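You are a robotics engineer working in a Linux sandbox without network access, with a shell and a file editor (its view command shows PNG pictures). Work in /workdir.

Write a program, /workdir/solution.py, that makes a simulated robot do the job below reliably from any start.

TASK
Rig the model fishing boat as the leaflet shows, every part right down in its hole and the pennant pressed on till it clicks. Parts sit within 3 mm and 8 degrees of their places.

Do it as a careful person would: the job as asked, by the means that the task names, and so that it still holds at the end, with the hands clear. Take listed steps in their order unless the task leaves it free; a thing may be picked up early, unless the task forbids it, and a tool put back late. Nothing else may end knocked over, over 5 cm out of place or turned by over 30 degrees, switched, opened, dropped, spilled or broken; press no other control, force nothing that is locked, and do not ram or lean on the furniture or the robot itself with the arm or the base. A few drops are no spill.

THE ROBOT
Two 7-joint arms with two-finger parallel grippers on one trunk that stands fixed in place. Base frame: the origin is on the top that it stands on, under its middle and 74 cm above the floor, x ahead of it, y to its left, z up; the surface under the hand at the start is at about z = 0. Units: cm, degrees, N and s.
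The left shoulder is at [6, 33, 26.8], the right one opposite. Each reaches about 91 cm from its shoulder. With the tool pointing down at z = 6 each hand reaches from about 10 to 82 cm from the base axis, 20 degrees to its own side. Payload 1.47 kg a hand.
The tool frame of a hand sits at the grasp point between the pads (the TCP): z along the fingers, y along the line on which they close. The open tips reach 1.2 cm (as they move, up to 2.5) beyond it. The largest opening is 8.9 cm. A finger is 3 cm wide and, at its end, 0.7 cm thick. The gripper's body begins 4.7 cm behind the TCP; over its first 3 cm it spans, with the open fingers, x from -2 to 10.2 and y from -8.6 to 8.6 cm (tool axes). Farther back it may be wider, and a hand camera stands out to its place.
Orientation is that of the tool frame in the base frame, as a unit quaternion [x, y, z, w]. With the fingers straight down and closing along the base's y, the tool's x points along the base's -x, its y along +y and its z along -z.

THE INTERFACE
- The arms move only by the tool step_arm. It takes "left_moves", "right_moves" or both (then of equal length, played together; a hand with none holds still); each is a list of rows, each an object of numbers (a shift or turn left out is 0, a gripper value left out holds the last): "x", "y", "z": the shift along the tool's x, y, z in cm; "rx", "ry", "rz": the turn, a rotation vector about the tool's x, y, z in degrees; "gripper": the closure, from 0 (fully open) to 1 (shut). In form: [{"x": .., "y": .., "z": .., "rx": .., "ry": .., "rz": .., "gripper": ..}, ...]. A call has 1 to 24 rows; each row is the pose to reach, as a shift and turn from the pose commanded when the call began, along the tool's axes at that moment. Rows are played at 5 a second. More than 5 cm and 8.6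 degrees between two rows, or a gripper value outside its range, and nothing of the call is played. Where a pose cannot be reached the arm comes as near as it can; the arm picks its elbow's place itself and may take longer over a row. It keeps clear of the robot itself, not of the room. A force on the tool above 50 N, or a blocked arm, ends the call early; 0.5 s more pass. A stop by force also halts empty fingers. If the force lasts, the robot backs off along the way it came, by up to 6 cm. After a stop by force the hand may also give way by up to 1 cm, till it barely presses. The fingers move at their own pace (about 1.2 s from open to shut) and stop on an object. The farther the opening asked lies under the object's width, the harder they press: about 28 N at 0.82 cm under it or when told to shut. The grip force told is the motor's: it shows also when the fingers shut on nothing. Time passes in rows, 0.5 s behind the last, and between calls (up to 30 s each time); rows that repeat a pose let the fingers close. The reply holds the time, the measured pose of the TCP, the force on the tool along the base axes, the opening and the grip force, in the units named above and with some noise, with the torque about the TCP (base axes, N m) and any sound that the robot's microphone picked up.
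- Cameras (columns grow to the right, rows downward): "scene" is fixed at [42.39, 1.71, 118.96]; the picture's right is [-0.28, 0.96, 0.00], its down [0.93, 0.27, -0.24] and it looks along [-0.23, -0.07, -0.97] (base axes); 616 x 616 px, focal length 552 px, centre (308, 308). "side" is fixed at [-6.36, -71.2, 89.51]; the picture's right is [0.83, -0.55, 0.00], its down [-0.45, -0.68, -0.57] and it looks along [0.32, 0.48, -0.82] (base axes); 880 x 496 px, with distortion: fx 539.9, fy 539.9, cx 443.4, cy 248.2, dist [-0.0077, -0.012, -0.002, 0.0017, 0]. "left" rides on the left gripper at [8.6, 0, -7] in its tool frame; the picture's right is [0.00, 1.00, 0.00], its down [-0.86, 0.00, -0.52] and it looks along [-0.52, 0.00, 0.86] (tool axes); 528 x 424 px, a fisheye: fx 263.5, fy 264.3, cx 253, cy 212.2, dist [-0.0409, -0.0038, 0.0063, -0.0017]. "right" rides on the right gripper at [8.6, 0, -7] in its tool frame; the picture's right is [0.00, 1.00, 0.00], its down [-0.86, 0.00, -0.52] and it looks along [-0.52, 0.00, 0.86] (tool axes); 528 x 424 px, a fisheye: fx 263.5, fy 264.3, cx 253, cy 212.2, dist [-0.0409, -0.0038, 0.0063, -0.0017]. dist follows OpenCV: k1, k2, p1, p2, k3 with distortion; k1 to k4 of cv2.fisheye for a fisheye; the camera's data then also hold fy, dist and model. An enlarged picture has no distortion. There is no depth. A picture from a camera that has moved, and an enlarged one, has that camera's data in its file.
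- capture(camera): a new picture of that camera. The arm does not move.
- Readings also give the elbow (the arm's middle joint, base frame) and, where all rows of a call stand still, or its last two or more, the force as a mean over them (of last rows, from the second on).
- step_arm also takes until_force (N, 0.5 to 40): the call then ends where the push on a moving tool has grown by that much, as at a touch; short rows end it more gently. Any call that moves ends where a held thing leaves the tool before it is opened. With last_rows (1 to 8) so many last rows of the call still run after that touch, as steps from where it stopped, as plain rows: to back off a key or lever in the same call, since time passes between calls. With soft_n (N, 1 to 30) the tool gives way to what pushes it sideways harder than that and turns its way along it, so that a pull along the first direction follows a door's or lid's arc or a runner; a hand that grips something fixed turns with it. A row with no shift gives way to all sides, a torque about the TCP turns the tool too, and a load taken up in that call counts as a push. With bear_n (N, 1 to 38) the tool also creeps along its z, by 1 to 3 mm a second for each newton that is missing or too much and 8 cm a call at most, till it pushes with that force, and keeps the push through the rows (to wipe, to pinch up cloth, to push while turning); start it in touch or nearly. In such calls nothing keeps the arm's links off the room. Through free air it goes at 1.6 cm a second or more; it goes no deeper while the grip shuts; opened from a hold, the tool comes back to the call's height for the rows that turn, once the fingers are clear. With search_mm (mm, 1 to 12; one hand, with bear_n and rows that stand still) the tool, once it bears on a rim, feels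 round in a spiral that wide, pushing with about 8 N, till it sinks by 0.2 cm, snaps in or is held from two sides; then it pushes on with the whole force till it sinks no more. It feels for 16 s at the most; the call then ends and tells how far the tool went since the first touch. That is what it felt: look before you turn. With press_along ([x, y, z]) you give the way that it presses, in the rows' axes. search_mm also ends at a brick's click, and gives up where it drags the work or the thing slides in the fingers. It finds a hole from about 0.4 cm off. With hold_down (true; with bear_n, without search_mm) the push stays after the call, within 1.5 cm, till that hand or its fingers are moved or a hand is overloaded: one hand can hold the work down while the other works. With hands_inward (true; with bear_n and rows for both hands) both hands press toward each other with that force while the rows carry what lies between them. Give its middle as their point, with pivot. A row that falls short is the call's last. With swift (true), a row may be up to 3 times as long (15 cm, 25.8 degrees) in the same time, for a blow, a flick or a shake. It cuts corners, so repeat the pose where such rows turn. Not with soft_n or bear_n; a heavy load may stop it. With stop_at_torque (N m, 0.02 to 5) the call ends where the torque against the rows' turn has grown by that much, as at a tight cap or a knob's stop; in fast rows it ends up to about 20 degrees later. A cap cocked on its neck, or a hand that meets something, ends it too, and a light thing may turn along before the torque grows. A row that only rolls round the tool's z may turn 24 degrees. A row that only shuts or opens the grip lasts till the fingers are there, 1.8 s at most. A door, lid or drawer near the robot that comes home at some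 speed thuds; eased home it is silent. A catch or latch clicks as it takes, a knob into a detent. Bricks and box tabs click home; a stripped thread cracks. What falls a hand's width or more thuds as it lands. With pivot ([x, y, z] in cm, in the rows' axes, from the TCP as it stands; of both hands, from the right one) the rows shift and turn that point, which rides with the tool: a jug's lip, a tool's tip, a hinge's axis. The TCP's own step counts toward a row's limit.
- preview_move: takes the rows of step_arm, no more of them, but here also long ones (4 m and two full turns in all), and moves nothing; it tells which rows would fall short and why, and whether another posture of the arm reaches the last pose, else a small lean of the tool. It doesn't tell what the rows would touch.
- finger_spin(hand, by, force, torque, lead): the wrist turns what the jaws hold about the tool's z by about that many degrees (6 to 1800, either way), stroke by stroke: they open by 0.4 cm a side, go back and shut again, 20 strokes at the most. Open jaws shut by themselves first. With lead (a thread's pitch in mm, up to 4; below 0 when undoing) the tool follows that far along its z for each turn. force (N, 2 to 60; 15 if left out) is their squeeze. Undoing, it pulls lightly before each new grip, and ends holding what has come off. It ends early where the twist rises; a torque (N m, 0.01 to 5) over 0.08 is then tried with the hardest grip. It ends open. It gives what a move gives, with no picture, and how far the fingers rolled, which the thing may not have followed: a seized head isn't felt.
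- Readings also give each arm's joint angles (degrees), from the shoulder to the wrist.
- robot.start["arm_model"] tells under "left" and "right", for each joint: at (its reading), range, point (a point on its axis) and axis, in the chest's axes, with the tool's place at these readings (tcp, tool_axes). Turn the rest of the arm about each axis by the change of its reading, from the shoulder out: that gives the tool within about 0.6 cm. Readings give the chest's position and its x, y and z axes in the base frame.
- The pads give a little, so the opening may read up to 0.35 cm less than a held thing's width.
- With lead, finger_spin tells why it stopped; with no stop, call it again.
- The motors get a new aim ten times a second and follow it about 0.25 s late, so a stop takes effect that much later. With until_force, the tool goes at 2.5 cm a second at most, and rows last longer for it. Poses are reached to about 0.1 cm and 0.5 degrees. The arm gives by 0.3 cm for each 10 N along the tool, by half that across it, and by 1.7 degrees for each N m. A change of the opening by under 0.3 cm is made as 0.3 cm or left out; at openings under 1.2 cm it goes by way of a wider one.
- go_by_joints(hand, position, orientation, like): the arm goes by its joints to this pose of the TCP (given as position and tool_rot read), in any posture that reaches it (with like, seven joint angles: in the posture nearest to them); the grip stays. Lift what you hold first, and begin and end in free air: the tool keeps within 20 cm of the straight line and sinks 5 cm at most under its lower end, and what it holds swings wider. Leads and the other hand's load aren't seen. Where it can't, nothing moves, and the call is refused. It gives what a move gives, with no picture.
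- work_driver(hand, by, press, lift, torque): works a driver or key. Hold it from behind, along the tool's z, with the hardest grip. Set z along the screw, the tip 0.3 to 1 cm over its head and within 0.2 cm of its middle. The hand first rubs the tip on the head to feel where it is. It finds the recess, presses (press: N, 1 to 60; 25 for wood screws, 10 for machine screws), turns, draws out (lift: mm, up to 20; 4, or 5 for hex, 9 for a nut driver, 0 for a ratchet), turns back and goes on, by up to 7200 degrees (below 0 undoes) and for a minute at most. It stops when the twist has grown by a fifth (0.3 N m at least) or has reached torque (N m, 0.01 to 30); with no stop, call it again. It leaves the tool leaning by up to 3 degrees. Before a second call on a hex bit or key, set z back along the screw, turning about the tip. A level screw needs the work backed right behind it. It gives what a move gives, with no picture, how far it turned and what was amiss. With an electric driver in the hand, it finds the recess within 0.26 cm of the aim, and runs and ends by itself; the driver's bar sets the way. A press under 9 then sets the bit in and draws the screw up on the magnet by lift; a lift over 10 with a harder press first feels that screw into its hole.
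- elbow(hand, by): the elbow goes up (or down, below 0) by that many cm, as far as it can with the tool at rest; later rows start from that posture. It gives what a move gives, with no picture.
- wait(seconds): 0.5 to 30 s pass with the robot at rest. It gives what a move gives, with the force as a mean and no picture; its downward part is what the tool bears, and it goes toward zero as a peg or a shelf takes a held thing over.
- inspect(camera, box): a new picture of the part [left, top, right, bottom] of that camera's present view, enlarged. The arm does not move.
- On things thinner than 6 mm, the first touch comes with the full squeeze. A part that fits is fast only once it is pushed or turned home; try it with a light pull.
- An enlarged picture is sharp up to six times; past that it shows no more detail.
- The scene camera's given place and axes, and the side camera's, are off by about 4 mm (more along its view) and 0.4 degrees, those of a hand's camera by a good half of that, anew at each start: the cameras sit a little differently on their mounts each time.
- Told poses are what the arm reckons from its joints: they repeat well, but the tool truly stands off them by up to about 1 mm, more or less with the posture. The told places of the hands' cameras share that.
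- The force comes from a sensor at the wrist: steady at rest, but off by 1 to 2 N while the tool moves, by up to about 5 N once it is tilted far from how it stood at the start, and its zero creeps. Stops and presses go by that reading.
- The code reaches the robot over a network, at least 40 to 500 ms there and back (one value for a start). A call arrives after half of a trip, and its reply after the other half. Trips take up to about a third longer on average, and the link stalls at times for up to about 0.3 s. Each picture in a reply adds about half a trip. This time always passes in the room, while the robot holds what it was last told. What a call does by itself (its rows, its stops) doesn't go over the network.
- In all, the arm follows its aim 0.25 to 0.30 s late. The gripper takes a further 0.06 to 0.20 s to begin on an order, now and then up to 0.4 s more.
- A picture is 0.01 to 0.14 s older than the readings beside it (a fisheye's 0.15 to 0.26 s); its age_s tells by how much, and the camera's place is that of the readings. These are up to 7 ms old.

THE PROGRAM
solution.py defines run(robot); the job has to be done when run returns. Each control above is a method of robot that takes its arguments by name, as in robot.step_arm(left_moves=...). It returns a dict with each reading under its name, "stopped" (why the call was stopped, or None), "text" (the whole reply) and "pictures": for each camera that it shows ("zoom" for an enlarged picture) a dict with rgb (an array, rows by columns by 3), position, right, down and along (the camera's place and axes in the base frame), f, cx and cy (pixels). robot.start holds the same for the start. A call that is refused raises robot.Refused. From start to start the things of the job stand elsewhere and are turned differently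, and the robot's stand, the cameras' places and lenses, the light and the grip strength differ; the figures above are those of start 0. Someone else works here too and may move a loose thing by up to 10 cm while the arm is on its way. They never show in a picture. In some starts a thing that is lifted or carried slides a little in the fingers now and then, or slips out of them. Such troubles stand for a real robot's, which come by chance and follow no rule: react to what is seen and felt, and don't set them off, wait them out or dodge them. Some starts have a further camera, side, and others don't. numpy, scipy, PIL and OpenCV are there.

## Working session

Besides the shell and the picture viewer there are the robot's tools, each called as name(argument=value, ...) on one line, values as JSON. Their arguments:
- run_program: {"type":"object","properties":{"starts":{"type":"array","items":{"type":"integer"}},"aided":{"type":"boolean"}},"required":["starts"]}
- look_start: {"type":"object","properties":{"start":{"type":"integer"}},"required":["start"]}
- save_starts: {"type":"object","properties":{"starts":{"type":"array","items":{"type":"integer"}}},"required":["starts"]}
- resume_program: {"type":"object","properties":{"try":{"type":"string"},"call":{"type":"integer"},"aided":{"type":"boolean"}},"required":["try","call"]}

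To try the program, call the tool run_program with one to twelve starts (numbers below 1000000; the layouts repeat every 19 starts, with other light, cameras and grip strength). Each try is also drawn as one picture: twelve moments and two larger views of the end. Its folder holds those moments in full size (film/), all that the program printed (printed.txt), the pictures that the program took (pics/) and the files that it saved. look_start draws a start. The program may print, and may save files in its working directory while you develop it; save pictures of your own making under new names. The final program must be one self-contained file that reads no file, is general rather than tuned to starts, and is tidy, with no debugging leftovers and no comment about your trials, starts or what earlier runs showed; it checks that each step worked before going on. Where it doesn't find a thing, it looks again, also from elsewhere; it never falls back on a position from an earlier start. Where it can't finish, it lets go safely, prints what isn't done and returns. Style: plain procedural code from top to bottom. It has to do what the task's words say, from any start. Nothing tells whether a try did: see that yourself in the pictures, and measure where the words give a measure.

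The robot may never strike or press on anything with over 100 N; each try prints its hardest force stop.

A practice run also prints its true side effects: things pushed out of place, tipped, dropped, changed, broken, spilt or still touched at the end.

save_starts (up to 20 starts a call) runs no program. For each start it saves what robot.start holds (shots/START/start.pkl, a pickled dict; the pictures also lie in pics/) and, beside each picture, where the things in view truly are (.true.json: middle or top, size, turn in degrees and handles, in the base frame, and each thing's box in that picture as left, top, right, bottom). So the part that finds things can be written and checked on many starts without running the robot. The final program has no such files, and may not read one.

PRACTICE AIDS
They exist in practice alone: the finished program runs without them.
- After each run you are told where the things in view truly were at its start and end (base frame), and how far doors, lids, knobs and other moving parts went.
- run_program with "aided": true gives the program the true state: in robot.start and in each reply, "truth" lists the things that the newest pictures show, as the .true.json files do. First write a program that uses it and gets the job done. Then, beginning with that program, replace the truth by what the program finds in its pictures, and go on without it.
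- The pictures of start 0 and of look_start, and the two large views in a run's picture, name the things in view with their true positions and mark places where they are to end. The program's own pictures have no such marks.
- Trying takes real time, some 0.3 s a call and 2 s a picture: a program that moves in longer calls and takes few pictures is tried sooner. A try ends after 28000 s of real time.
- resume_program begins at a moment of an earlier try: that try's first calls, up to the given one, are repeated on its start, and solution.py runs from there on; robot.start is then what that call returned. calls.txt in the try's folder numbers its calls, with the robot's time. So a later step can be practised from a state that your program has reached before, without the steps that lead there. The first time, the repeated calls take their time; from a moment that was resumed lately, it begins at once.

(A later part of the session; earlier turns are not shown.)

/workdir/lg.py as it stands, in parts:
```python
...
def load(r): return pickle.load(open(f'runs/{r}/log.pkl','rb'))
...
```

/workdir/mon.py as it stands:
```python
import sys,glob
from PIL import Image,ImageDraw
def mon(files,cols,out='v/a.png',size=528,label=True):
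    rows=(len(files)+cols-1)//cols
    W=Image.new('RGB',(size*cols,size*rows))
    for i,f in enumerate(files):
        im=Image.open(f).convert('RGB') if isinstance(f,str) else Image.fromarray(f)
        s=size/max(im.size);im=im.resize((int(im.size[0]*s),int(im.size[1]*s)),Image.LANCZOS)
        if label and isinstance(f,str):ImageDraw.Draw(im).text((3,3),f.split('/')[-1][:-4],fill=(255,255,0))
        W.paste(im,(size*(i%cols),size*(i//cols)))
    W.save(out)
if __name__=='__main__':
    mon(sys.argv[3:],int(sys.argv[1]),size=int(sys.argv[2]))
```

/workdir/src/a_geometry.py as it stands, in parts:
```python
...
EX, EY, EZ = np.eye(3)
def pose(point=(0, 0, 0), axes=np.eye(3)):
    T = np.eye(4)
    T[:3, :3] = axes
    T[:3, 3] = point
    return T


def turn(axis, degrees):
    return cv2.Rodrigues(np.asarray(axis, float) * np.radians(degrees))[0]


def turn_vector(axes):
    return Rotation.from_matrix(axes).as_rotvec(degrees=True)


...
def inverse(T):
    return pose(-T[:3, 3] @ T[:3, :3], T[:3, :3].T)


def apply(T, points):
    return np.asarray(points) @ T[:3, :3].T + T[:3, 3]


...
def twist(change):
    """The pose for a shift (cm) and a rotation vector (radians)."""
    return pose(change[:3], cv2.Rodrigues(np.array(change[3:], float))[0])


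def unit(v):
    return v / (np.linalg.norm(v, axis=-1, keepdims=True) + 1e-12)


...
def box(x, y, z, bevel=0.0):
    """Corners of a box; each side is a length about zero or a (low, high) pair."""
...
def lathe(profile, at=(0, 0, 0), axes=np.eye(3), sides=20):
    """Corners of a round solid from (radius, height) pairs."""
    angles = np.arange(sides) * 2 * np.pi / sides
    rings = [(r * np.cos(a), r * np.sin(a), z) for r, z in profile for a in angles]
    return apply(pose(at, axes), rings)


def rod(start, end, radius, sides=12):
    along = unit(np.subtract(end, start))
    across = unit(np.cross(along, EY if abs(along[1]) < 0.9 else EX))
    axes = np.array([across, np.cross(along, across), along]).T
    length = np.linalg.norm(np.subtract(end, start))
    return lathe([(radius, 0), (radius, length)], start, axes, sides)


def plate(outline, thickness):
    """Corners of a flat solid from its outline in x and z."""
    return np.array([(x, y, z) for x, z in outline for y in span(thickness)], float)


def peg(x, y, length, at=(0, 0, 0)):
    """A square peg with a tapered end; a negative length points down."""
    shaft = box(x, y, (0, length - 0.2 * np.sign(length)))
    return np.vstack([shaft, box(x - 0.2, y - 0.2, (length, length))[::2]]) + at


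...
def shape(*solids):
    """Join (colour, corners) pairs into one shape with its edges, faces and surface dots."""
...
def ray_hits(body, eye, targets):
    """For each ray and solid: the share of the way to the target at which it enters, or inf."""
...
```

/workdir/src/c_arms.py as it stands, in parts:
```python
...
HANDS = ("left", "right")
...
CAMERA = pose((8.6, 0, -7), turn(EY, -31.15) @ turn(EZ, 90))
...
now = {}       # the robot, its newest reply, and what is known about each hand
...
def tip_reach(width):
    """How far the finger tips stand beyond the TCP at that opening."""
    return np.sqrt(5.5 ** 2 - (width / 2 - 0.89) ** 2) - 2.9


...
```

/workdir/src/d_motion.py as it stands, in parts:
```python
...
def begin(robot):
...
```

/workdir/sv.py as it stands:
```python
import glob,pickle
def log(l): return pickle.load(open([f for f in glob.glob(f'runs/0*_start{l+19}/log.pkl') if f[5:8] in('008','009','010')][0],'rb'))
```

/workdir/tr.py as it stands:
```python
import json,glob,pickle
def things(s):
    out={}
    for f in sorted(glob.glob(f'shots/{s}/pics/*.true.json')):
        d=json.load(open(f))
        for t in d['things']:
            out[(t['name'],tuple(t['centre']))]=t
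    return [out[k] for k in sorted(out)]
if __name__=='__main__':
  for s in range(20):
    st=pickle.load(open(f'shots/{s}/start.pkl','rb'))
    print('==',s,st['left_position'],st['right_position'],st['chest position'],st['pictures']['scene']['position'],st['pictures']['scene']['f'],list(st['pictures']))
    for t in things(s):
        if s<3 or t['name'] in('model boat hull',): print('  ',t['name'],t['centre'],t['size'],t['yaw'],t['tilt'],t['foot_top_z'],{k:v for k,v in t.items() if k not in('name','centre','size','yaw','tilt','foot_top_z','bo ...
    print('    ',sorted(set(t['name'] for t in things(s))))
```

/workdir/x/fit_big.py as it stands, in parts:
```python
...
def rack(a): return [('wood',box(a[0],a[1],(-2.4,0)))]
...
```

View /workdir/v/a.png

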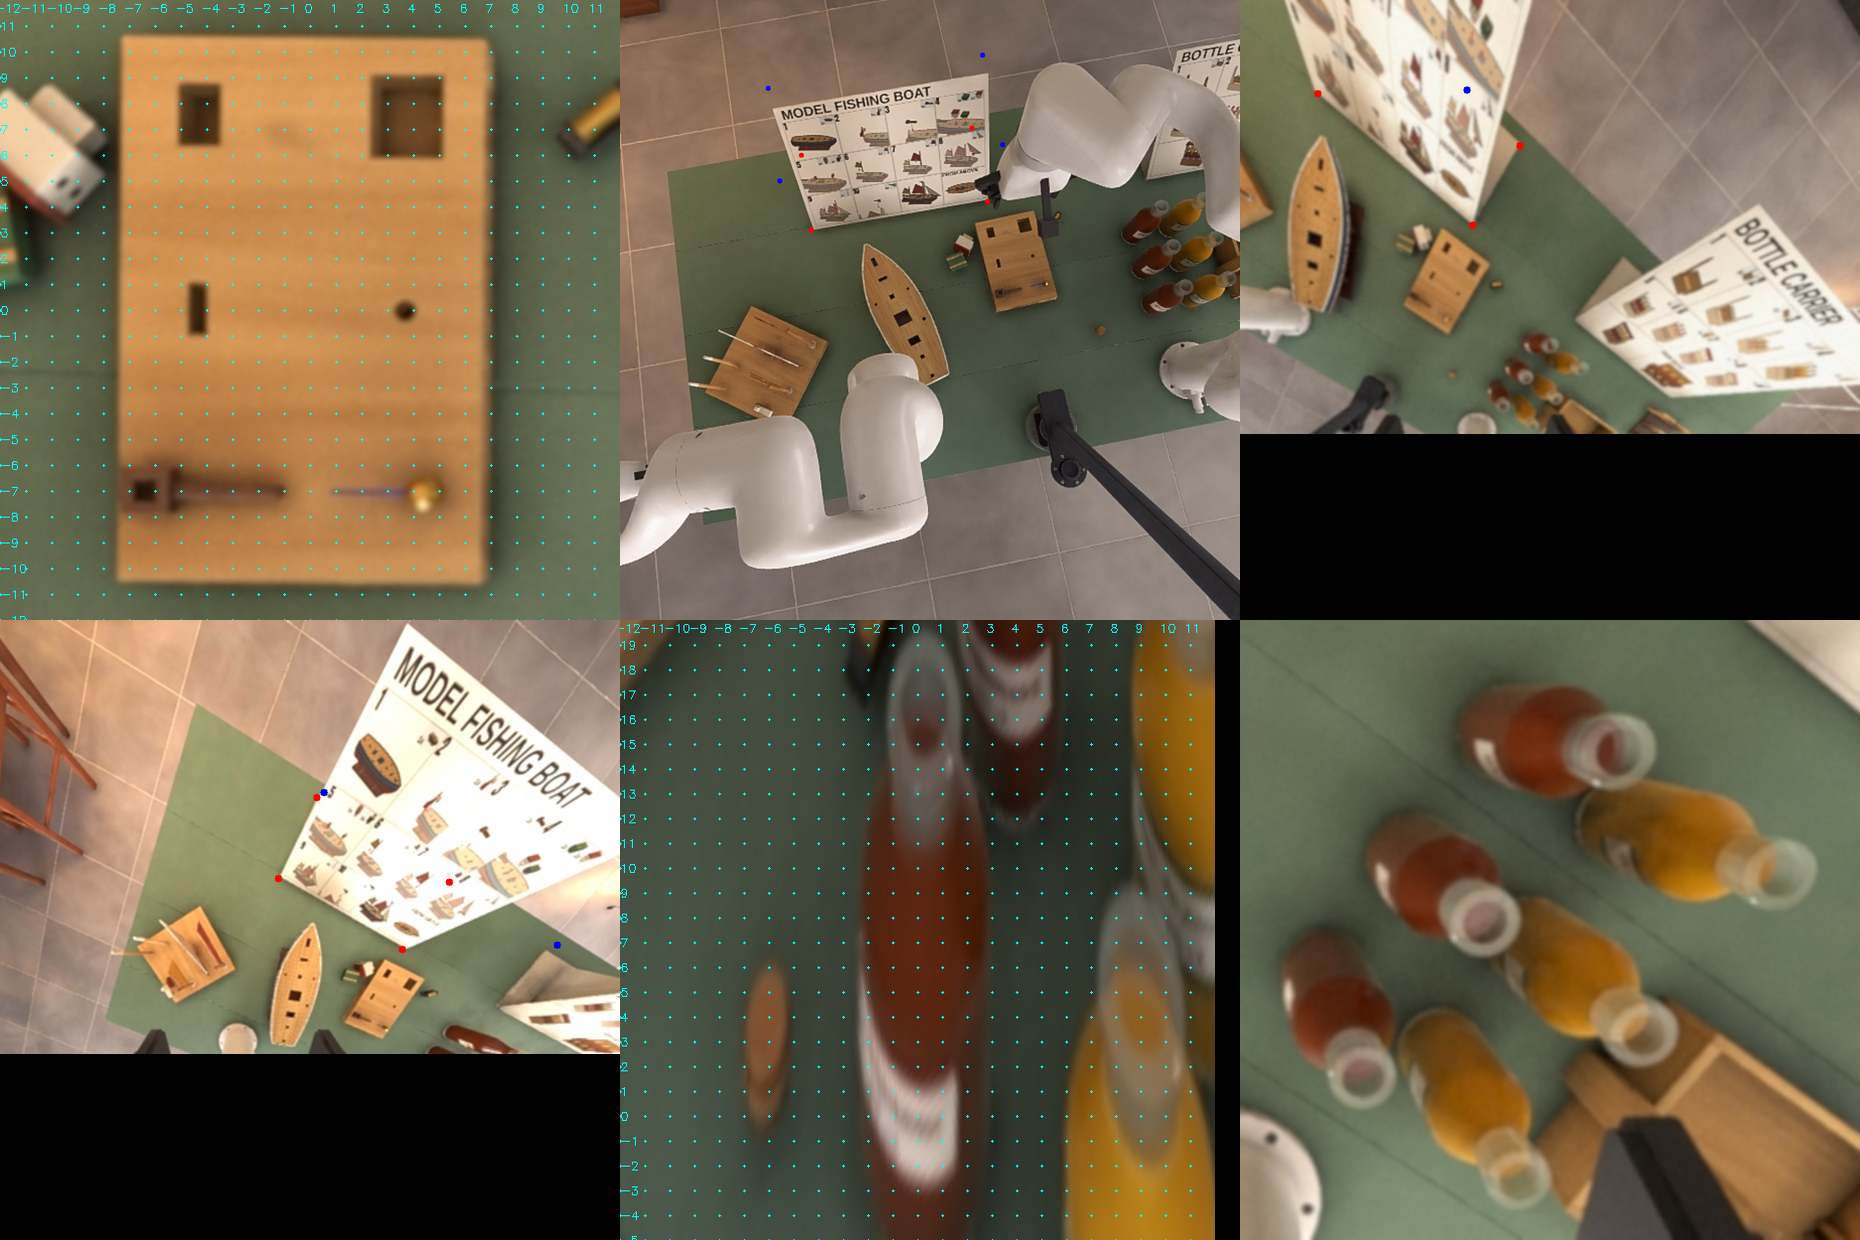

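```bash
cd /workdir && cat > src/b_models.py <<'E'
# ---------------------------------------------------------------- the kit and what stands around it
# A part's origin lies on the axis of its peg or socket, level with the face it sits on; x is forward.


def spot(x, y, size):
    """The dark mouth of a round (diameter) or square (two sides) hole."""
    if np.isscalar(size):
        return "dark", lathe([(size / 2, -0.01), (size / 2, 0.008)], (x, y, 0), sides=16)
    return "dark", box(*size, (-0.01, 0.008)) + (x, y, 0)


def round_peg(radius, length):
    return lathe([(radius, 0), (radius, 0.2 - length), (radius - 0.1, -length)])


def collar(radius, height):
    return lathe([(radius, 0), (radius, height - 0.06), (radius - 0.06, height)])


def deck_plan(inset, low, high):
    """Corners of a slab with the outline of the deck, drawn in by the inset."""
    half = (3.38, 4.1, 4.69, 5.14, 5.46, 5.64, 5.68, 5.57, 5.2, 4.53, 3.53, 2.14, 0.44)
    along = np.linspace(-16.5, 16.5, 13)
    half = half - inset * np.hypot(1, np.gradient(half, along))
    along[0] += inset * 0.9 - 0.15
    return np.array([(x, side * y, z) for x, y in zip(along, half) for side in (-1, 1) for z in (low, high)])


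def gaff_rig(colour, tack, clew, throat, peak, boom, spar):
    """Boom, gaff and cloth of a four-cornered sail."""
    return (("brown", rod((0, 0, tack), (boom, 0, clew[1]), spar)),
            ("brown", rod((0, 0, throat), (peak[0], 0, peak[1]), spar - 0.035)),
            (colour, plate([(0, tack), clew, peak, (0, throat)], 0.2)))


def finger_layer(half, base, tip, rounding, inner, outer):
    side = [(half, base), (half, tip - rounding), (half - 0.3 * rounding, tip - 0.3 * rounding),
            (half - rounding, tip)]
    return "black", plate(side + [(-x, z) for x, z in side], (inner, outer))


HOLES = {"rudder": (0.72, 0.72), "mizzen": (0.82, 0.82), "deckhouse": (1.62, 2.42), "hatch": (2.82, 3.22),
         "mainsail": (1.02, 1.02), "windlass": (0.72, 2.02), "jib": (2.02, 0.82), "cask": 0.82, "pole": 0.62}

# In the leaflet's order: what each part goes on, and where.
SEATS = {
    "rudder": ("hull", pose((-15.3, 0, 0))),
    "tiller": ("rudder", pose((-2.1, 0, 1.2))),
    "deckhouse": ("hull", pose((-7.1, 0, 0))),
    "hatch": ("hull", pose((-1.7, 0, 0))),
    "cask": ("hull", pose((-3.9, -3.9, 0))),
    "windlass": ("hull", pose((7.9, 0, 0))),
    "mizzen": ("hull", pose((-10.9, 0, 0))),
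    "mainsail": ("hull", pose((3.5, 0, 0))),
    "jib": ("hull", pose((12.1, 0, 0))),
    "pole 1": ("hull", pose((3.5, -3.8, 0))),
    "pole 2": ("hull", pose((3.5, 3.8, 0))),
    "pennant": ("mainsail", pose((0, 0, 18.3)))}

# The slot that each part has in its rack.
SLOTS = {
    "rudder": ("sail_rack", pose((6.55, -8, 4.6))),
    "mizzen": ("sail_rack", pose((7, -2.5, 0), turn(EY, -2))),
    "mainsail": ("sail_rack", pose((7, 8.5, 0), turn(EY, -2))),
    "jib": ("sail_rack", pose((-0.8, 3, 0))),
    "pole 1": ("sail_rack", pose((-6, -8, 0))),
    "pole 2": ("sail_rack", pose((-6, -2.5, 0))),
    "tiller": ("fittings_rack", pose((-5.6, -7, 0))),
    "pennant": ("fittings_rack", pose((5, -7, 0))),
    "deckhouse": ("fittings_rack", pose((-3.9, 7.5, 0))),
    "hatch": ("fittings_rack", pose((4, 7.5, 0))),
    "windlass": ("fittings_rack", pose((-3.9, 0, 0))),
    "cask": ("fittings_rack", pose((4, 0, 0)))}
FITTINGS = ("deckhouse", "hatch", "windlass", "cask")

SHAPES = {
    "hull": shape(("any", deck_plan(0.1, -8, -0.3)), ("white", deck_plan(0, -0.2, 0)),
                  ("wood", deck_plan(0.35, -0.1, 0.004)),
                  *[spot(*T[:2, 3], HOLES[name.split()[0]]) for name, (on, T) in SEATS.items() if on == "hull"]),
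    "sail_rack": shape(("wood", box(19, 21, (-2.4, 0)))),
    "fittings_rack": shape(("wood", box(14, 21, (-2.4, 0))),
                           *[spot(*SLOTS[name][1][:2, 3], HOLES[name]) for name in FITTINGS]),
    "rudder": shape(("white", box((-2.8, 0.6), 1.2, (0, 1.2), 0.07)), ("white", peg(0.8, 0.8, 1.7, (-2.1, 0, 1))),
                    ("red", peg(0.7, 0.7, -1.4)), ("red", box((-2.8, -1.5), 0.58, (-6.6, 0.1))),
                    ("red", plate([(-2.8, -1.2), (-4.57, -4), (-4.57, -6.6), (-1.5, -6.6), (-1.5, -1.2)], 0.58))),
    "tiller": shape(*[("dark", box(1.8, side, (0, 1.3))) for side in ((0.41, 0.9), (-0.9, -0.41))],
                    *[("dark", box(side, 1.8, (0, 1.3))) for side in ((0.41, 0.9), (-0.9, -0.41))],
                    ("black", box(0.82, 0.82, (1.28, 1.304))), ("dark", box((0.5, 5), 0.6, (0, 1.1), 0.13))),
    "deckhouse": shape(("red", box(3.6, 4, (2.2, 2.6), 0.09)), ("white", box(3.2, 3.6, (0, 2.3), 0.05)),
                       ("white", peg(1.6, 2.4, -1.2)),
                       *[("black", rod((x, -1.82, 1.3), (x, 1.82, 1.3), 0.3)) for x in (-0.7, 0.7)]),
    "hatch": shape(("green", box(3.6, 4, (0, 1.37), 0.07)), ("green", peg(2.8, 3.2, -1)),
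                   *[("wood", box(x, 4.05, (1.35, 1.41))) for x in ((0.85, 1.25), (-1.25, -0.85))]),
    "cask": shape(("brown", lathe([(0.8, 0), (0.89, 0.7), (0.93, 1.2), (0.89, 1.7), (0.8, 2.4)])),
                  ("brown", round_peg(0.4, 1.2)),
                  *[("black", lathe([(0.945, z - 0.09), (0.945, z + 0.09)])) for z in (0.55, 1.85)]),
    "windlass": shape(("black", box(1.4, 3.6, (0, 0.4), 0.04)), ("black", peg(0.7, 2, -1.2)),
                      *[("black", box(1.2, y, (0.2, 1.9), 0.06)) for y in ((1.25, 1.55), (-1.55, -1.25))],
                      *[("yellow", lathe([(0.48, 0), (0.6, y)], (0, 0, 1.15), turn(EX, 90), 12))
                        for y in (1.25, -1.25)]),
    "mizzen": shape(("white", collar(0.75, 0.5)), ("brown", lathe([(0.385, 0.1), (0.315, 13.5)])),
                    ("brown", peg(0.8, 0.8, -1.8)), *gaff_rig("yellow", 4.4, (-7.5, 4.8), 9, (-4.6, 12.2), -7.8, 0.2)),
    "mainsail": shape(("white", collar(0.85, 0.5)), ("brown", lathe([(0.485, 0.1), (0.415, 18.3)])),
                      ("brown", peg(1, 1, -1.8)), ("brown", lathe([(0.25, 18), (0.25, 19.3), (0.15, 19.5)])),
                      *gaff_rig("red", 4.6, (-12.2, 5), 12.3, (-7.55, 16.6), -12.5, 0.24)),
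    "jib": shape(("brown", box(3, 1.4, (0, 1.3), 0.06)), ("brown", peg(2, 0.8, -1.8)),
                 ("brown", rod((0, 0, 0.68), (8.2, 0, 1.05), 0.29)),
                 ("white", plate([(-3.56, 3.32), (-6.21, 14.42), (7.62, 1.15)], 0.2))),
    "pole": shape(("wood", collar(0.54, 0.4)), ("wood", lathe([(0.4, 0.1), (0.34, 14)])),
                  ("white", lathe([(0.335, 14), (0.285, 16.5)])), ("wood", round_peg(0.3, 1.8))),
    "pennant": shape(("yellow", lathe([(0.645, 0), (0.645, 1.55), (0.3, 1.95)])),
                     ("blue", plate([(-3.6, 1), (-0.5, 0.28), (-0.5, 1.72)], 0.16))),
    "bottle": shape(("juice", lathe([(2.6, 0), (2.6, 9.8), (2.3, 11.3), (1.5, 13)])),
                    ("any", lathe([(1.5, 13), (1.5, 16.5)]))),
    "leaflet": shape(("white", plate([(0, 0.6), (13.9, 26.5), (14.1, 26.4), (0.2, 0.5)], 42)),
                     ("any", plate([(0.4, 0), (14.1, 26), (19.3, 0)], 41.6))),
    "finger": shape(finger_layer(1.5, -3.8, -0.1, 0.35, -0.05, 0.15), finger_layer(1.6, -4, 0, 0.4, 0.15, 0.65),
                    finger_layer(0.8, -4.3, -0.8, 0.7, 0.65, 1.35), ("any", box(3.4, (0.1, 4.4), (-9, -3.7)))),
    "palm": shape(("any", np.vstack([box(4, 10, (-5, -4.7)), box(7.6, 10, (-15, -9))])))}

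ROUND = ("cask", "pole", "bottle")
REVERSIBLE = ("deckhouse", "hatch", "windlass")


def kind(name):
    return name.split()[0]


def same_turns(name, every=30):
    """The turns about its own axis under which a thing looks and fits the same."""
    every = every if kind(name) in ROUND else 180 if name in REVERSIBLE else 360
    return [pose(axes=turn(EZ, angle)) for angle in range(0, 360, every)]


def rest_poses(name):
    """The ways in which a thing can rest on a level top at z = 0, with its middle over the origin."""
    body = SHAPES[kind(name)]
    downs = [-EZ]
    if name in SEATS:
        centre = body["dots"].mean(0)
        faces = ConvexHull(body["corners"]).equations
        heights = -(faces[:, :3] @ centre + faces[:, 3])
        downs = []
        for down in faces[np.argsort(heights), :3]:
            nudged = down + 0.07 * unit(np.cross(down, lathe([(1, 0.4), (1, -0.4)], sides=6)))
            met = faces[np.argmax(nudged @ faces[:, :3].T / heights, axis=1), :3]
            twins = np.array([T[:3, :3] @ down for T in same_turns(name, 6)])
            if (met @ twins.T).max(1).min() > 0.99 and all((twins @ known).max() < 0.97 for known in downs):
                downs.append(down)
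    poses = []
    for down in downs:
        axes = turn(unit(np.cross(down + 1e-9, -EZ)), np.degrees(np.arccos(np.clip(-down[2], -1, 1))))
        x, y, _ = axes @ body["middle"]
        poses.append(pose((-x, -y, (body["corners"] @ down).max()), axes))
    return poses


E
cat > src/e_vision.py <<'E'
# ---------------------------------------------------------------- matching shapes to pictures

EDGE_DIRECTIONS = 8


def read_picture(hand, shot):
    """Prepare an enlarged picture: its true camera pose, its edges and what stands in its way."""
    told = Rotation.from_matrix(np.column_stack([shot["right"], shot["down"], shot["along"]])).as_matrix()
    arm = now[hand]
    arm["tool"] = tool = pose(shot["position"], told) @ inverse(CAMERA)
    smooth = cv2.GaussianBlur(shot["rgb"].astype(np.float32), (0, 0), 1.0)
    slopes = np.array([cv2.Sobel(smooth, -1, 1, 0), cv2.Sobel(smooth, -1, 0, 1)]) / 8
    grain = np.percentile(np.sqrt((slopes[:, ::4, ::4] ** 2).sum((0, 3))), 35)
    finger = pose((0, arm["width"] / 2, tip_reach(arm["width"])))
    gripper = {"finger 1": tool @ finger, "finger 2": tool @ pose(axes=turn(EZ, 180)) @ finger, "palm": tool}
    return dict(smooth=smooth, slopes=slopes, faint=max(1.5, 2.5 * grain), f=shot["f"],
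                centre=np.array([shot["cx"], shot["cy"]]) - 0.5, size=np.array(smooth.shape[1::-1]),
                camera=tool @ arm["camera"], tool=tool, gripper=gripper, hand=hand)


def snap(hand, points, least=3.0):
    """An enlarged picture from the hand's camera that shows these points, and at least that many cm."""
    lens = now["robot"].start["pictures"][hand]
    seen = apply(inverse(now[hand]["tool"] @ now[hand]["camera"]), np.atleast_2d(points))
    seen = np.vstack([seen, seen.mean(0) + box(least, least, 0)])
    matrix = np.array([[lens["f"], 0, lens["cx"]], [0, lens["fy"], lens["cy"]], [0, 0, 1]])
    flat = seen[None, :, :2] / seen[None, :, 2:].clip(1)
    pixels = cv2.fisheye.distortPoints(flat, matrix, np.array(lens["dist"]))[0].clip((70, 20), (440, 370))
    middle, half = (pixels.min(0) + pixels.max(0)) / 2, (np.ptp(pixels, axis=0) / 2 + 8).clip(36, 125)
    frame = np.r_[middle - half, middle + half].clip(0).astype(int).tolist()
    return read_picture(hand, now["robot"].inspect(camera=hand, box=frame)["pictures"]["zoom"])


def project(picture, points):
    seen = apply(inverse(picture["camera"]), points)
    return seen[..., :2] / seen[..., 2:].clip(0.5) * picture["f"] + picture["centre"]


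def in_frame(picture, pixels, border=4):
    return ((pixels > border) & (pixels < picture["size"] - 1 - border)).all(-1)


def screens(picture, *but):
    """The poses of all that is known to stand in the picture, but for the things named."""
    things = {**places, **picture["gripper"]}
    for hand in HANDS:
        if now[hand]["holds"]:
            tool = picture["tool"] if hand == picture["hand"] else now[hand]["tool"]
            things[now[hand]["holds"]] = tool @ now[hand]["hold"]
    return {name: T for name, T in things.items() if name not in but}


def first_hits(picture, things, targets):
    """For the line of sight to each target: the share of it at which it meets a thing, and that colour."""
    eye = picture["camera"][:3, 3]
    rays = unit(targets - eye)
    shares, colours = np.full(len(targets), np.inf), np.full(len(targets), "table", "U8")
    for name, T in things.items():
        body, back = SHAPES[kind(name)], inverse(T)
        middle = apply(T, body["middle"]) - eye
        near = np.flatnonzero(middle @ middle - (rays @ middle) ** 2 < body["radius"] ** 2)
        if len(near):
            hits = ray_hits(body, apply(back, eye), apply(back, targets[near]))
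            nearer = hits.min(1) < shares[near]
            shares[near[nearer]] = hits.min(1)[nearer]
            colours[near[nearer]] = body["colours"][hits.argmin(1)[nearer]]
    return shares, colours


def outline(picture, body, T, things, count=300):
    """Points of the body at which the picture should show an edge, and the edge's normal there."""
    eye = apply(inverse(T), picture["camera"][:3, 3])
    ends = body["corners"][body["ends"]]
    facing = np.einsum("ekj,ej->ek", body["normals"], eye - ends[:, 0])
    edges = np.flatnonzero((facing[:, 0] * facing[:, 1] < 0) & (body["colours"][body["owner"]] != "any"))
    lengths = np.linalg.norm(unit(ends[edges, 1] - eye) - unit(ends[edges, 0] - eye), axis=1) * picture["f"]
    stations = np.arange(0.5, lengths.sum(), 1.5)
    on = np.searchsorted(np.cumsum(lengths), stations)
    share = ((np.cumsum(lengths)[on] - stations) / lengths[on])[:, None]
    edges = edges[on]
    points = ends[edges, 0] * share + ends[edges, 1] * (1 - share)
    shown = np.flatnonzero(in_frame(picture, project(picture, apply(T, points))))
    shown = shown[::len(shown) // count + 1]
    points, edges = points[shown], edges[shown]
    outward = unit(np.cross(ends[edges, 1] - ends[edges, 0], points - eye))
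    outward *= np.sign((outward * body["normals"][edges].sum(1)).sum(1))[:, None]
    pixel = outward * np.linalg.norm(points - eye, axis=1, keepdims=True) / picture["f"]
    own = body["owner"][edges]
    within, beside = ray_hits(body, eye, points - 0.6 * pixel), ray_hits(body, eye, points + 1.5 * pixel)
    keep = np.isfinite(within.min(1)) & (within.argmin(1) == own) & (beside.min(1) > 0.97)
    keep &= np.isinf(beside.min(1)) | (body["colours"][beside.argmin(1)] != body["colours"][own])
    hidden = first_hits(picture, things, apply(T, np.vstack([points - 2 * pixel, points + 3 * pixel])))[0]
    keep &= hidden.reshape(2, -1).min(0) > 1 - 0.3 / np.linalg.norm(points - eye, axis=1)
    return points[keep], unit((outward[keep] @ T[:3, :3].T @ picture["camera"][:3, :3])[:, :2])


def visible_dots(picture, body, T, things, count=400):
    """Points of the body's surface that the picture should show, their colours and their shares of its view."""
    eye = apply(inverse(T), picture["camera"][:3, 3])
    dots, colours = body["dots"][:count], body["colours"][body["dot_owner"][:count]]
    facing = (body["dot_normals"][:count] * unit(eye - dots)).sum(1)
    keep = (facing > 0.15) & (colours != "any")
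    keep[keep] = ray_hits(body, eye, dots[keep]).min(1) > 0.9999
    whole = facing[keep].sum()
    keep &= in_frame(picture, project(picture, apply(T, dots)))
    keep[keep] = first_hits(picture, things, apply(T, dots[keep]))[0] > 0.99
    return dots[keep], colours[keep], facing[keep] / max(whole, 1e-9)


def nearest_edges(picture, pixels, normals, reach):
    """Along each normal, the offset (pixels) to the likeliest edge and how clear that edge is."""
    offsets = np.arange(-reach - 1, reach + 2.0)
    grid = (pixels[:, None] + normals[:, None] * offsets[:, None]).astype(np.float32)
    gx, gy = (cv2.remap(slope, grid, None, cv2.INTER_LINEAR) for slope in picture["slopes"])
    nx, ny = normals.T[:, :, None, None]
    across, along = np.linalg.norm(gx * nx + gy * ny, axis=2), np.linalg.norm(gx * ny - gy * nx, axis=2)
    before, here, after = across[:, :-2], across[:, 1:-1], across[:, 2:]
    clear = ((here - 2 * along[:, 1:-1]).clip(0) / picture["faint"]) ** 2
    clear = clear / (clear + 1) * (here > before) * (here >= after)
    best = np.arange(len(pixels)), (clear * here ** 0.25 * np.exp(-(offsets[1:-1] / reach) ** 2)).argmax(1)
    fraction = (before - after)[best] / (2 * (before - 2 * here + after)[best] - 1e-9)
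    return offsets[1:-1][best[1]] + fraction.clip(-1, 1), clear[best]


def refine(views, T, frame, play, reaches=(8, 5, 3, 2)):
    """Pull the outlines in the views (picture, body, screens) onto the edges.

    The play is the expected error of T along and about the frame's axes.
    Gives the pose, and the share of the outline that then lies on an edge.
    """
    change, inner, support = np.zeros(6), inverse(frame) @ T, 0.0
    for reach in reaches:
        rows = []
        for picture, body, things in views:
            points, normals = outline(picture, body, T, things)
            if len(points) < 10:
                continue
            points = apply(T, points)
            offsets, clear = nearest_edges(picture, project(picture, points), normals, reach)
            seen = apply(inverse(picture["camera"]), points)
            scale = picture["f"] / seen[:, 2]
            pull = np.column_stack([normals, -(normals * seen[:, :2]).sum(1) / seen[:, 2]]) * scale[:, None]
            pull = pull @ picture["camera"][:3, :3].T @ frame[:3, :3]
            rates = np.hstack([pull, np.cross(apply(inverse(frame), points), pull)]) * play
            rows.append(np.column_stack([rates, offsets, clear, np.hypot(1.5, 0.04 * scale)]))
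        if not rows:
            return T, 0.0
        rows = np.vstack(rows)
        rates, (offsets, clear, noise) = rows[:, :6], rows[:, 6:].T
        update = np.zeros(6)
        for _ in range(5):
            misses = offsets - rates @ update
            weights = clear / noise ** 2 / (1 + (misses / np.maximum(reach / 3, noise / 2)) ** 2)
            update = np.linalg.solve(rates.T * weights @ rates + np.eye(6), rates.T * weights @ offsets - change)
        change += update
        T = frame @ twist(change * play) @ inner
        support = np.mean(clear * (abs(misses) < noise))
    return T, support


E
cat > dev.py <<'E'
import os,glob,pickle,time,json
os.environ['OMP_NUM_THREADS']='1'
def source(): return ''.join(open(f).read() for f in sorted(glob.glob('/workdir/src/*.py')))
open('/workdir/x/all.py','w').write(source())
exec(compile(source(),'/workdir/x/all.py','exec'))
np.set_printoptions(precision=2,suppress=True,linewidth=200)
from mon import mon
from sv import log
from tr import things
NAMES={'model boat hull':'hull','red mainsail':'mainsail','white jib':'jib','yellow mizzen sail':'mizzen','fishing pole':'pole','deckhouse':'deckhouse','hatch cover':'hatch','windlass':'windlass','little cask':'cask','rudder':'rudder','tiller':'tiller','blue pennant':'pennant'}
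class Fake:
    class Refused(Exception):pass
    def __init__(s,l): s.start=pickle.load(open(f'/workdir/shots/{l}/start.pkl','rb'))
def truth(l):
    o={}
    for t in things(l):
        n=NAMES.get(t['name'])
        if n and n!='pole' and t['tilt']<10:
            R=turn(EZ,t['yaw']);o[n]=pose(t['centre']-R@SHAPES[n]['middle'],R)
    o['hull'][2,3]=8
    o['sail_rack']=o['rudder']@inverse(SLOTS['rudder'][1]);o['fittings_rack']=o['tiller']@inverse(SLOTS['tiller'][1])
    for r in('sail_rack','fittings_rack'):o[r][2,3]=2.4
    for n,(r,T) in SLOTS.items():
        if n not in FITTINGS:o[n]=o[r]@T
    return o
def pic(e):
    now[e['hand']]['width']=e['width'];p=read_picture(e['hand'],e['pic']);p['rgb']=e['pic']['rgb'];p['tag']=e['tag'];return p
def draw(p,items,crop=False,bodies=None):
    im=cv2.resize(p['rgb'],None,fx=2,fy=2,interpolation=cv2.INTER_CUBIC);us=[]
    for n,T in items.items():
        b=bodies[n] if bodies else SHAPES[kind(n)]
        for u in project(p,apply(T,outline(p,b,T,{} if bodies else screens(p,n))[0])):
            cv2.circle(im,tuple(np.round(u*2+.5).astype(int).tolist()),1,(0,255,255),-1);us.append(u*2)
    if crop and len(us):
        us=np.array(us);c=(us.min(0)+us.max(0))/2;r=min(528,int(np.ptp(us,axis=0).max()/2+25));c=np.clip(c,r,1056-r).astype(int)
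        im=im[c[1]-r:c[1]+r,c[0]-r:c[0]+r]
    return im
E
python3 - <<'E'
import time;t=time.time()
from dev import *
print(time.time()-t,{k:len(v['crust']) for k,v in SHAPES.items()})
for n in SEATS: print(n,[(-T[2,:3]).round(2).tolist() for T in rest_poses(n)])
def pair(w):
    F=pose((0,w/2,tip_reach(w)));return shape(*[(c,apply(T,p)) for T in(F,pose(axes=turn(EZ,180))@F) for c,p in SHAPES['finger']['solids']],*SHAPES['palm']['solids'])
ims=[]
for l in range(2,19):
    begin(Fake(l));L=log(l);tr=truth(l)
    for h in HANDS:
        E=[e for e in L if e['tag']=='cal' and e['hand']==h];P=[pic(e) for e in E];T0=P[0]['tool']
        B=[pair(e['width']) for e in E]
        for p in P:p['camera']=T0@CAMERA
        T,s=refine([(p,b,{}) for p,b in zip(P,B)],T0,T0@CAMERA,np.array([.25,.25,.3,.004,.004,.004]),(60,40,25,15,8,5,3))
        now[h]['camera']=inverse(T)@T0@CAMERA;D=inverse(CAMERA)@now[h]['camera']
        print(l,h,D[:3,3],turn_vector(D[:3,:3]),round(s,2),end='   ')
        if l in(2,8):ims+=[draw(p,{'f':T},bodies={'f':b}) for p,b in zip(P,B)]
    print()
mon(ims,6,size=320)
E
```

```text
0.9229640960693359 {'hull': 4929, 'sail_rack': 3895, 'fittings_rack': 3026, 'rudder': 953, 'tiller': 502, 'deckhouse': 1044, 'hatch': 884, 'cask': 389, 'windlass': 540, 'mizzen': 1368, 'mainsail': 3057, 'jib': 1653, 'pole': 613, 'pennant': 202, 'bottle': 4343, 'leaflet': 10425, 'finger': 2092, 'palm': 2031}
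rudder [[0.0, 1.0, -0.05], [0.0, -1.0, -0.05], [0.95, 0.0, -0.32], [-0.95, 0.0, 0.3], [-0.0, -0.0, -1.0]]
tiller [[-0.0, -0.0, -1.0], [0.05, 0.0, 1.0], [0.15, 0.99, -0.0], [0.15, -0.99, -0.0], [-1.0, 0.0, -0.0]]
deckhouse [[0.0, 0.0, 1.0], [-1.0, 0.0, -0.09], [0.0, 1.0, -0.09], [-0.0, -0.0, -1.0]]
hatch [[0.0, 0.0, 1.0], [-0.0, -0.0, -1.0], [-0.91, 0.0, -0.42], [-1.0, 0.0, -0.0], [0.0, 0.91, -0.42], [0.0, 1.0, -0.02]]
cask [[0.45, 0.89, -0.0], [0.0, 0.0, 1.0], [-0.0, -0.0, -1.0]]
windlass [[1.0, 0.0, 0.07], [0.0, 0.0, 1.0], [-0.0, -0.0, -1.0], [0.0, -0.81, -0.59], [0.0, -0.99, 0.17]]
mizzen [[-0.04, -1.0, 0.03], [-0.04, 1.0, 0.03]]
mainsail [[-0.04, -1.0, 0.02], [-0.04, 1.0, 0.02]]
jib [[0.06, -0.99, 0.08], [0.06, 0.99, 0.08]]
pole 1 [[-0.99, 0.16, 0.01]]
pole 2 [[-0.99, 0.16, 0.01]]
pennant [[-0.16, 0.99, -0.0], [-0.16, -0.99, -0.0], [-0.32, 0.05, -0.95], [-0.27, 0.14, 0.95], [-0.27, -0.14, 0.95]]
2 left [0.31 0.29 0.5 ] [-0.06  0.21  0.13] 0.76   2 right [ 0.14 -0.03  0.53] [0.02 0.06 0.06] 0.92   
3 left [0.04 0.03 0.17] [-0.02 -0.01 -0.08] 0.85   3 right [-0.03  0.14  0.27] [-0.02 -0.05  0.04] 0.84   
4 left [-0.14 -0.2   0.51] [ 0.03 -0.07 -0.12] 0.78   4 right [-0.19  0.05  0.26] [ 0.   -0.09 -0.11] 0.81   
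5 left [-0.11 -0.03  0.87] [0.01 0.02 0.05] 0.77   5 right [-0.18 -0.05 -0.26] [0.01 0.   0.04] 0.82   
6 left [-0.12  0.1  -0.48] [-0.06 -0.02  0.03] 0.76   6 right [-0.06  0.05  0.06] [-0.01 -0.03 -0.04] 0.88   
7 left [0.09 0.04 0.02] [-0.02  0.04 -0.09] 0.86   7 right [-0.    0.05  0.33] [ 0.02 -0.03  0.02] 0.86   
8 left [-0.39  0.02 -0.09] [-0.02 -0.06 -0.02] 0.79   8 right [ 0.13  0.26 -0.31] [-0.09  0.03  0.08] 0.83   
9 left [-0.12  0.25 -0.03] [-0.05 -0.05 -0.11] 0.77   9 right [0.03 0.15 0.22] [-0.01  0.05  0.1 ] 0.75   
10 left [0.03 0.1  0.83] [-0.01  0.    0.  ] 0.73   10 right [0.2  0.14 0.36] [0.03 0.08 0.04] 0.67   
11 left [ 0.11 -0.06  0.6 ] [0.05 0.05 0.04] 0.87   11 right [-0.07 -0.15  0.15] [0.05 0.02 0.04] 0.84   
12 left [0.14 0.13 0.63] [-0.02  0.07  0.  ] 0.77   12 right [ 0.01 -0.05  0.17] [ 0.03 -0.    0.03] 0.75   
13 left [0.1  0.06 0.66] [ 0.04 -0.07 -0.1 ] 0.79   13 right [0.18 0.07 0.3 ] [0.02 0.07 0.21] 0.74   
14 left [-0.03  0.03  0.35] [ 0.   -0.02 -0.12] 0.76   14 right [-0.05 -0.07  0.52] [ 0.04 -0.07 -0.09] 0.77   
15 left [0.03 0.   0.4 ] [-0.    0.03  0.19] 0.72   15 right [-0.    0.15  0.16] [-0.02  0.06  0.06] 0.79   
16 left [ 0.32 -0.08 -0.03] [-0.01  0.06  0.01] 0.86   16 right [-0.15  0.16  0.15] [-0.03 -0.09 -0.08] 0.8   
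17 left [0.03 0.17 1.  ] [-0.02  0.02  0.09] 0.9   17 right [0.04 0.12 0.38] [ 0.   -0.11  0.  ] 0.91   
18 left [-0.   -0.07  0.2 ] [ 0.01 -0.09  0.1 ] 0.92   18 right [ 0.1  -0.21  0.38] [0.03 0.06 0.12] 0.74   
```

View /workdir/v/a.png

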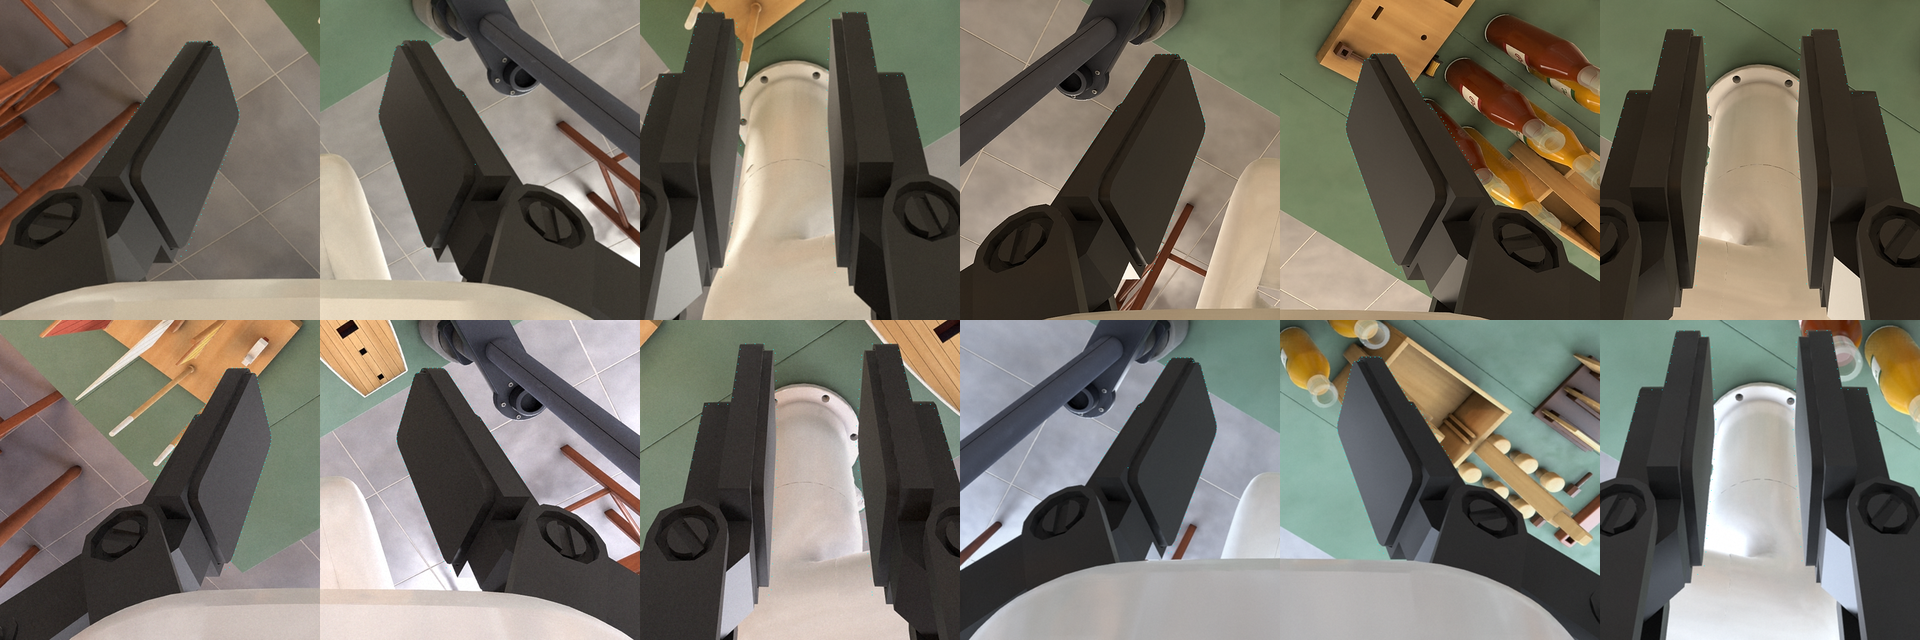

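```bash
cd /workdir && cat >> dev.py <<'E'
def pair(w):
    F=pose((0,w/2,tip_reach(w)));return shape(*[(c,apply(T,p)) for T in(F,pose(axes=turn(EZ,180))@F) for c,p in SHAPES['finger']['solids']],*SHAPES['palm']['solids'])
def cal(L):
    for h in HANDS:
        E=[e for e in L if e['tag']=='cal' and e['hand']==h];P=[pic(e) for e in E];T0=P[0]['tool']
        B=[pair(e['width']) for e in E]
        for p in P:p['camera']=T0@CAMERA
        T,s=refine([(p,b,{}) for p,b in zip(P,B)],T0,T0@CAMERA,np.array([.25,.25,.5,.004,.004,.004]),(60,40,25,15,8,5,3))
        now[h]['camera']=inverse(T)@T0@CAMERA
    return [draw(p,{'f':T},bodies={'f':b}) for p,b in zip(P,B)]
E
python3 - <<'E'
from dev import *
R=[]
for l in range(2,19):
    begin(Fake(l));L=log(l);tr=truth(l);ims=cal(L)
    for h in HANDS:
        rows=[];D=inverse(CAMERA)@now[h]['camera']
        for e in L:
            n=NAMES.get(e['tag'])
            if e['hand']!=h or n not in tr or n=='pennant':continue
            p=pic(e);T,s=refine([(p,SHAPES[n],{})],tr[n],pose(tr[n][:3,3]),np.array([.5,.5,1e-3,1e-4,1e-4,.02]),(20,12,8,5,3,2))
            if s>.6:rows.append(np.r_[(T-tr[n])[:2,3],(tr[n]-p['camera'])[:3,3]])
        hz=[]
        for e in L:
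            if e['hand']==h and e['tag']=='survey':
                p=pic(e)
                for n in('hull','fittings_rack'):
                  if abs(p['camera'][1,3]-tr[n][1,3])<17:
                    T,s=refine([(p,SHAPES[n],{})],tr[n],pose(tr[n][:3,3]),np.array([.5,.5,2,1e-4,1e-4,.02]));hz.append((n[0],round(float(T[2,3]-tr[n][2,3]),2)));R.append((n=='hull',D[2,3],hz[-1][1]))
        print(l,h[0],D[2,3].round(2),hz,[r.round(2).tolist()[:2]+r[2:4].round().tolist() for r in rows])
R=np.array(R)
for k in(0,1): r=R[R[:,0]==k];print(np.polyfit(r[:,1],r[:,2],1),r[:,2].mean(),r[:,2].std())
mon(ims[1:],2,size=900)
E
```

```text
2 l 0.5 [] []
2 r 0.53 [('f', -0.24), ('h', -0.04)] [[0.09, -0.16, -2.0, 9.0], [0.03, -0.08, 15.0, -8.0], [0.16, -0.15, -8.0, -0.0], [0.19, -0.03, 11.0, -14.0]]
3 l 0.17 [('h', 0.05)] [[-0.08, -0.02, 11.0, -13.0]]
3 r 0.27 [('f', -0.37)] [[0.07, -0.19, 2.0, 6.0], [0.14, -0.1, -1.0, -8.0]]
4 l 0.51 [('h', 0.32)] []
4 r 0.26 [('f', -0.49), ('h', -0.34)] [[-0.2, -0.25, 15.0, 2.0]]
5 l 0.87 [('h', -0.02)] []
5 r -0.26 [('f', -0.36)] [[0.02, 0.09, -10.0, -0.0], [0.04, 0.14, -4.0, -3.0]]
6 l -0.48 [('h', -0.05), ('f', 0.01)] [[0.11, -0.17, -5.0, -14.0], [0.06, -0.18, 18.0, -3.0], [0.12, -0.25, -15.0, 6.0], [0.09, -0.21, 14.0, -10.0]]
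6 r 0.06 [] []
7 l 0.02 [('h', 0.03)] []
7 r 0.34 [('f', -0.39)] [[-0.19, 0.14, 1.0, 4.0], [0.04, 0.24, 16.0, -6.0], [-0.09, 0.09, -14.0, 0.0]]
8 l -0.09 [('h', 0.05)] [[0.02, -0.12, 15.0, -4.0]]
8 r -0.31 [('f', -0.32)] [[-0.02, -0.0, -14.0, 0.0], [-0.06, 0.01, -4.0, 4.0]]
9 l -0.03 [('h', -0.0)] []
9 r 0.22 [('f', -0.26)] [[0.18, 0.06, -15.0, 2.0], [0.02, -0.01, 15.0, 0.0], [0.03, 0.03, -17.0, -8.0], [0.11, 0.11, -6.0, -3.0]]
10 l 0.83 [('h', 0.01)] [[-0.06, 0.12, -7.0, -12.0], [-0.05, -0.04, 13.0, -7.0], [-0.01, -0.06, -15.0, -11.0], [-0.08, -0.04, 9.0, 3.0]]
10 r 0.36 [('f', -0.06)] [[-0.08, 0.14, 1.0, 16.0]]
11 l 0.6 [('h', -0.04)] []
11 r 0.15 [('f', -0.33)] [[-0.06, 0.15, -8.0, 12.0], [-0.15, 0.03, -16.0, 9.0], [-0.18, 0.01, 19.0, -8.0], [-0.13, 0.12, -5.0, -3.0]]
12 l 0.63 [('h', 0.03)] []
12 r 0.17 [('f', -0.19)] [[0.01, 0.28, -16.0, -8.0], [0.04, 0.09, -15.0, 7.0], [-0.06, 0.09, -5.0, 2.0]]
13 l 0.67 [('h', -0.14)] [[-0.25, 0.06, 14.0, 1.0], [-0.19, 0.16, -3.0, -8.0], [-0.21, 0.12, 8.0, -5.0]]
13 r 0.3 [('f', -0.2)] [[0.08, 0.08, -14.0, 4.0], [0.14, -0.07, -4.0, 15.0]]
14 l 0.35 [('h', -0.13)] []
14 r 0.52 [('f', -0.29)] [[-0.07, -0.14, 17.0, -3.0], [-0.02, -0.19, 3.0, 3.0]]
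15 l 0.4 [('h', 0.0)] [[0.05, 0.22, 8.0, -0.0]]
15 r 0.16 [('f', -0.27)] [[-0.22, -0.22, 12.0, 15.0], [-0.21, -0.18, 10.0, 10.0], [-0.06, -0.13, -17.0, 7.0]]
16 l -0.03 [('h', 0.14)] [[-0.32, -0.05, 9.0, -4.0]]
16 r 0.16 [('f', -0.38)] [[0.18, 0.12, -16.0, -7.0], [0.07, 0.07, 13.0, 0.0], [0.24, 0.05, -8.0, -4.0]]
17 l 1.0 [('h', -0.08)] []
17 r 0.38 [('f', -0.26)] [[0.01, -0.05, -13.0, -7.0], [-0.0, -0.17, -15.0, 14.0], [-0.06, 0.01, 3.0, -7.0], [-0.12, 0.1, -1.0, 13.0]]
18 l 0.2 [('h', -0.01)] []
18 r 0.38 [('f', -0.33), ('f', -0.41)] [[-0.17, -0.06, 7.0, 11.0], [-0.16, -0.06, 9.0, -8.0], [-0.04, -0.14, -19.0, 7.0], [-0.07, -0.04, -12.0, -8.0]]
[-0.11 -0.26] -0.28555555555555556 0.11861338795628905
[-0.03 -0.  ] -0.012222222222222225 0.1271287866498447
```

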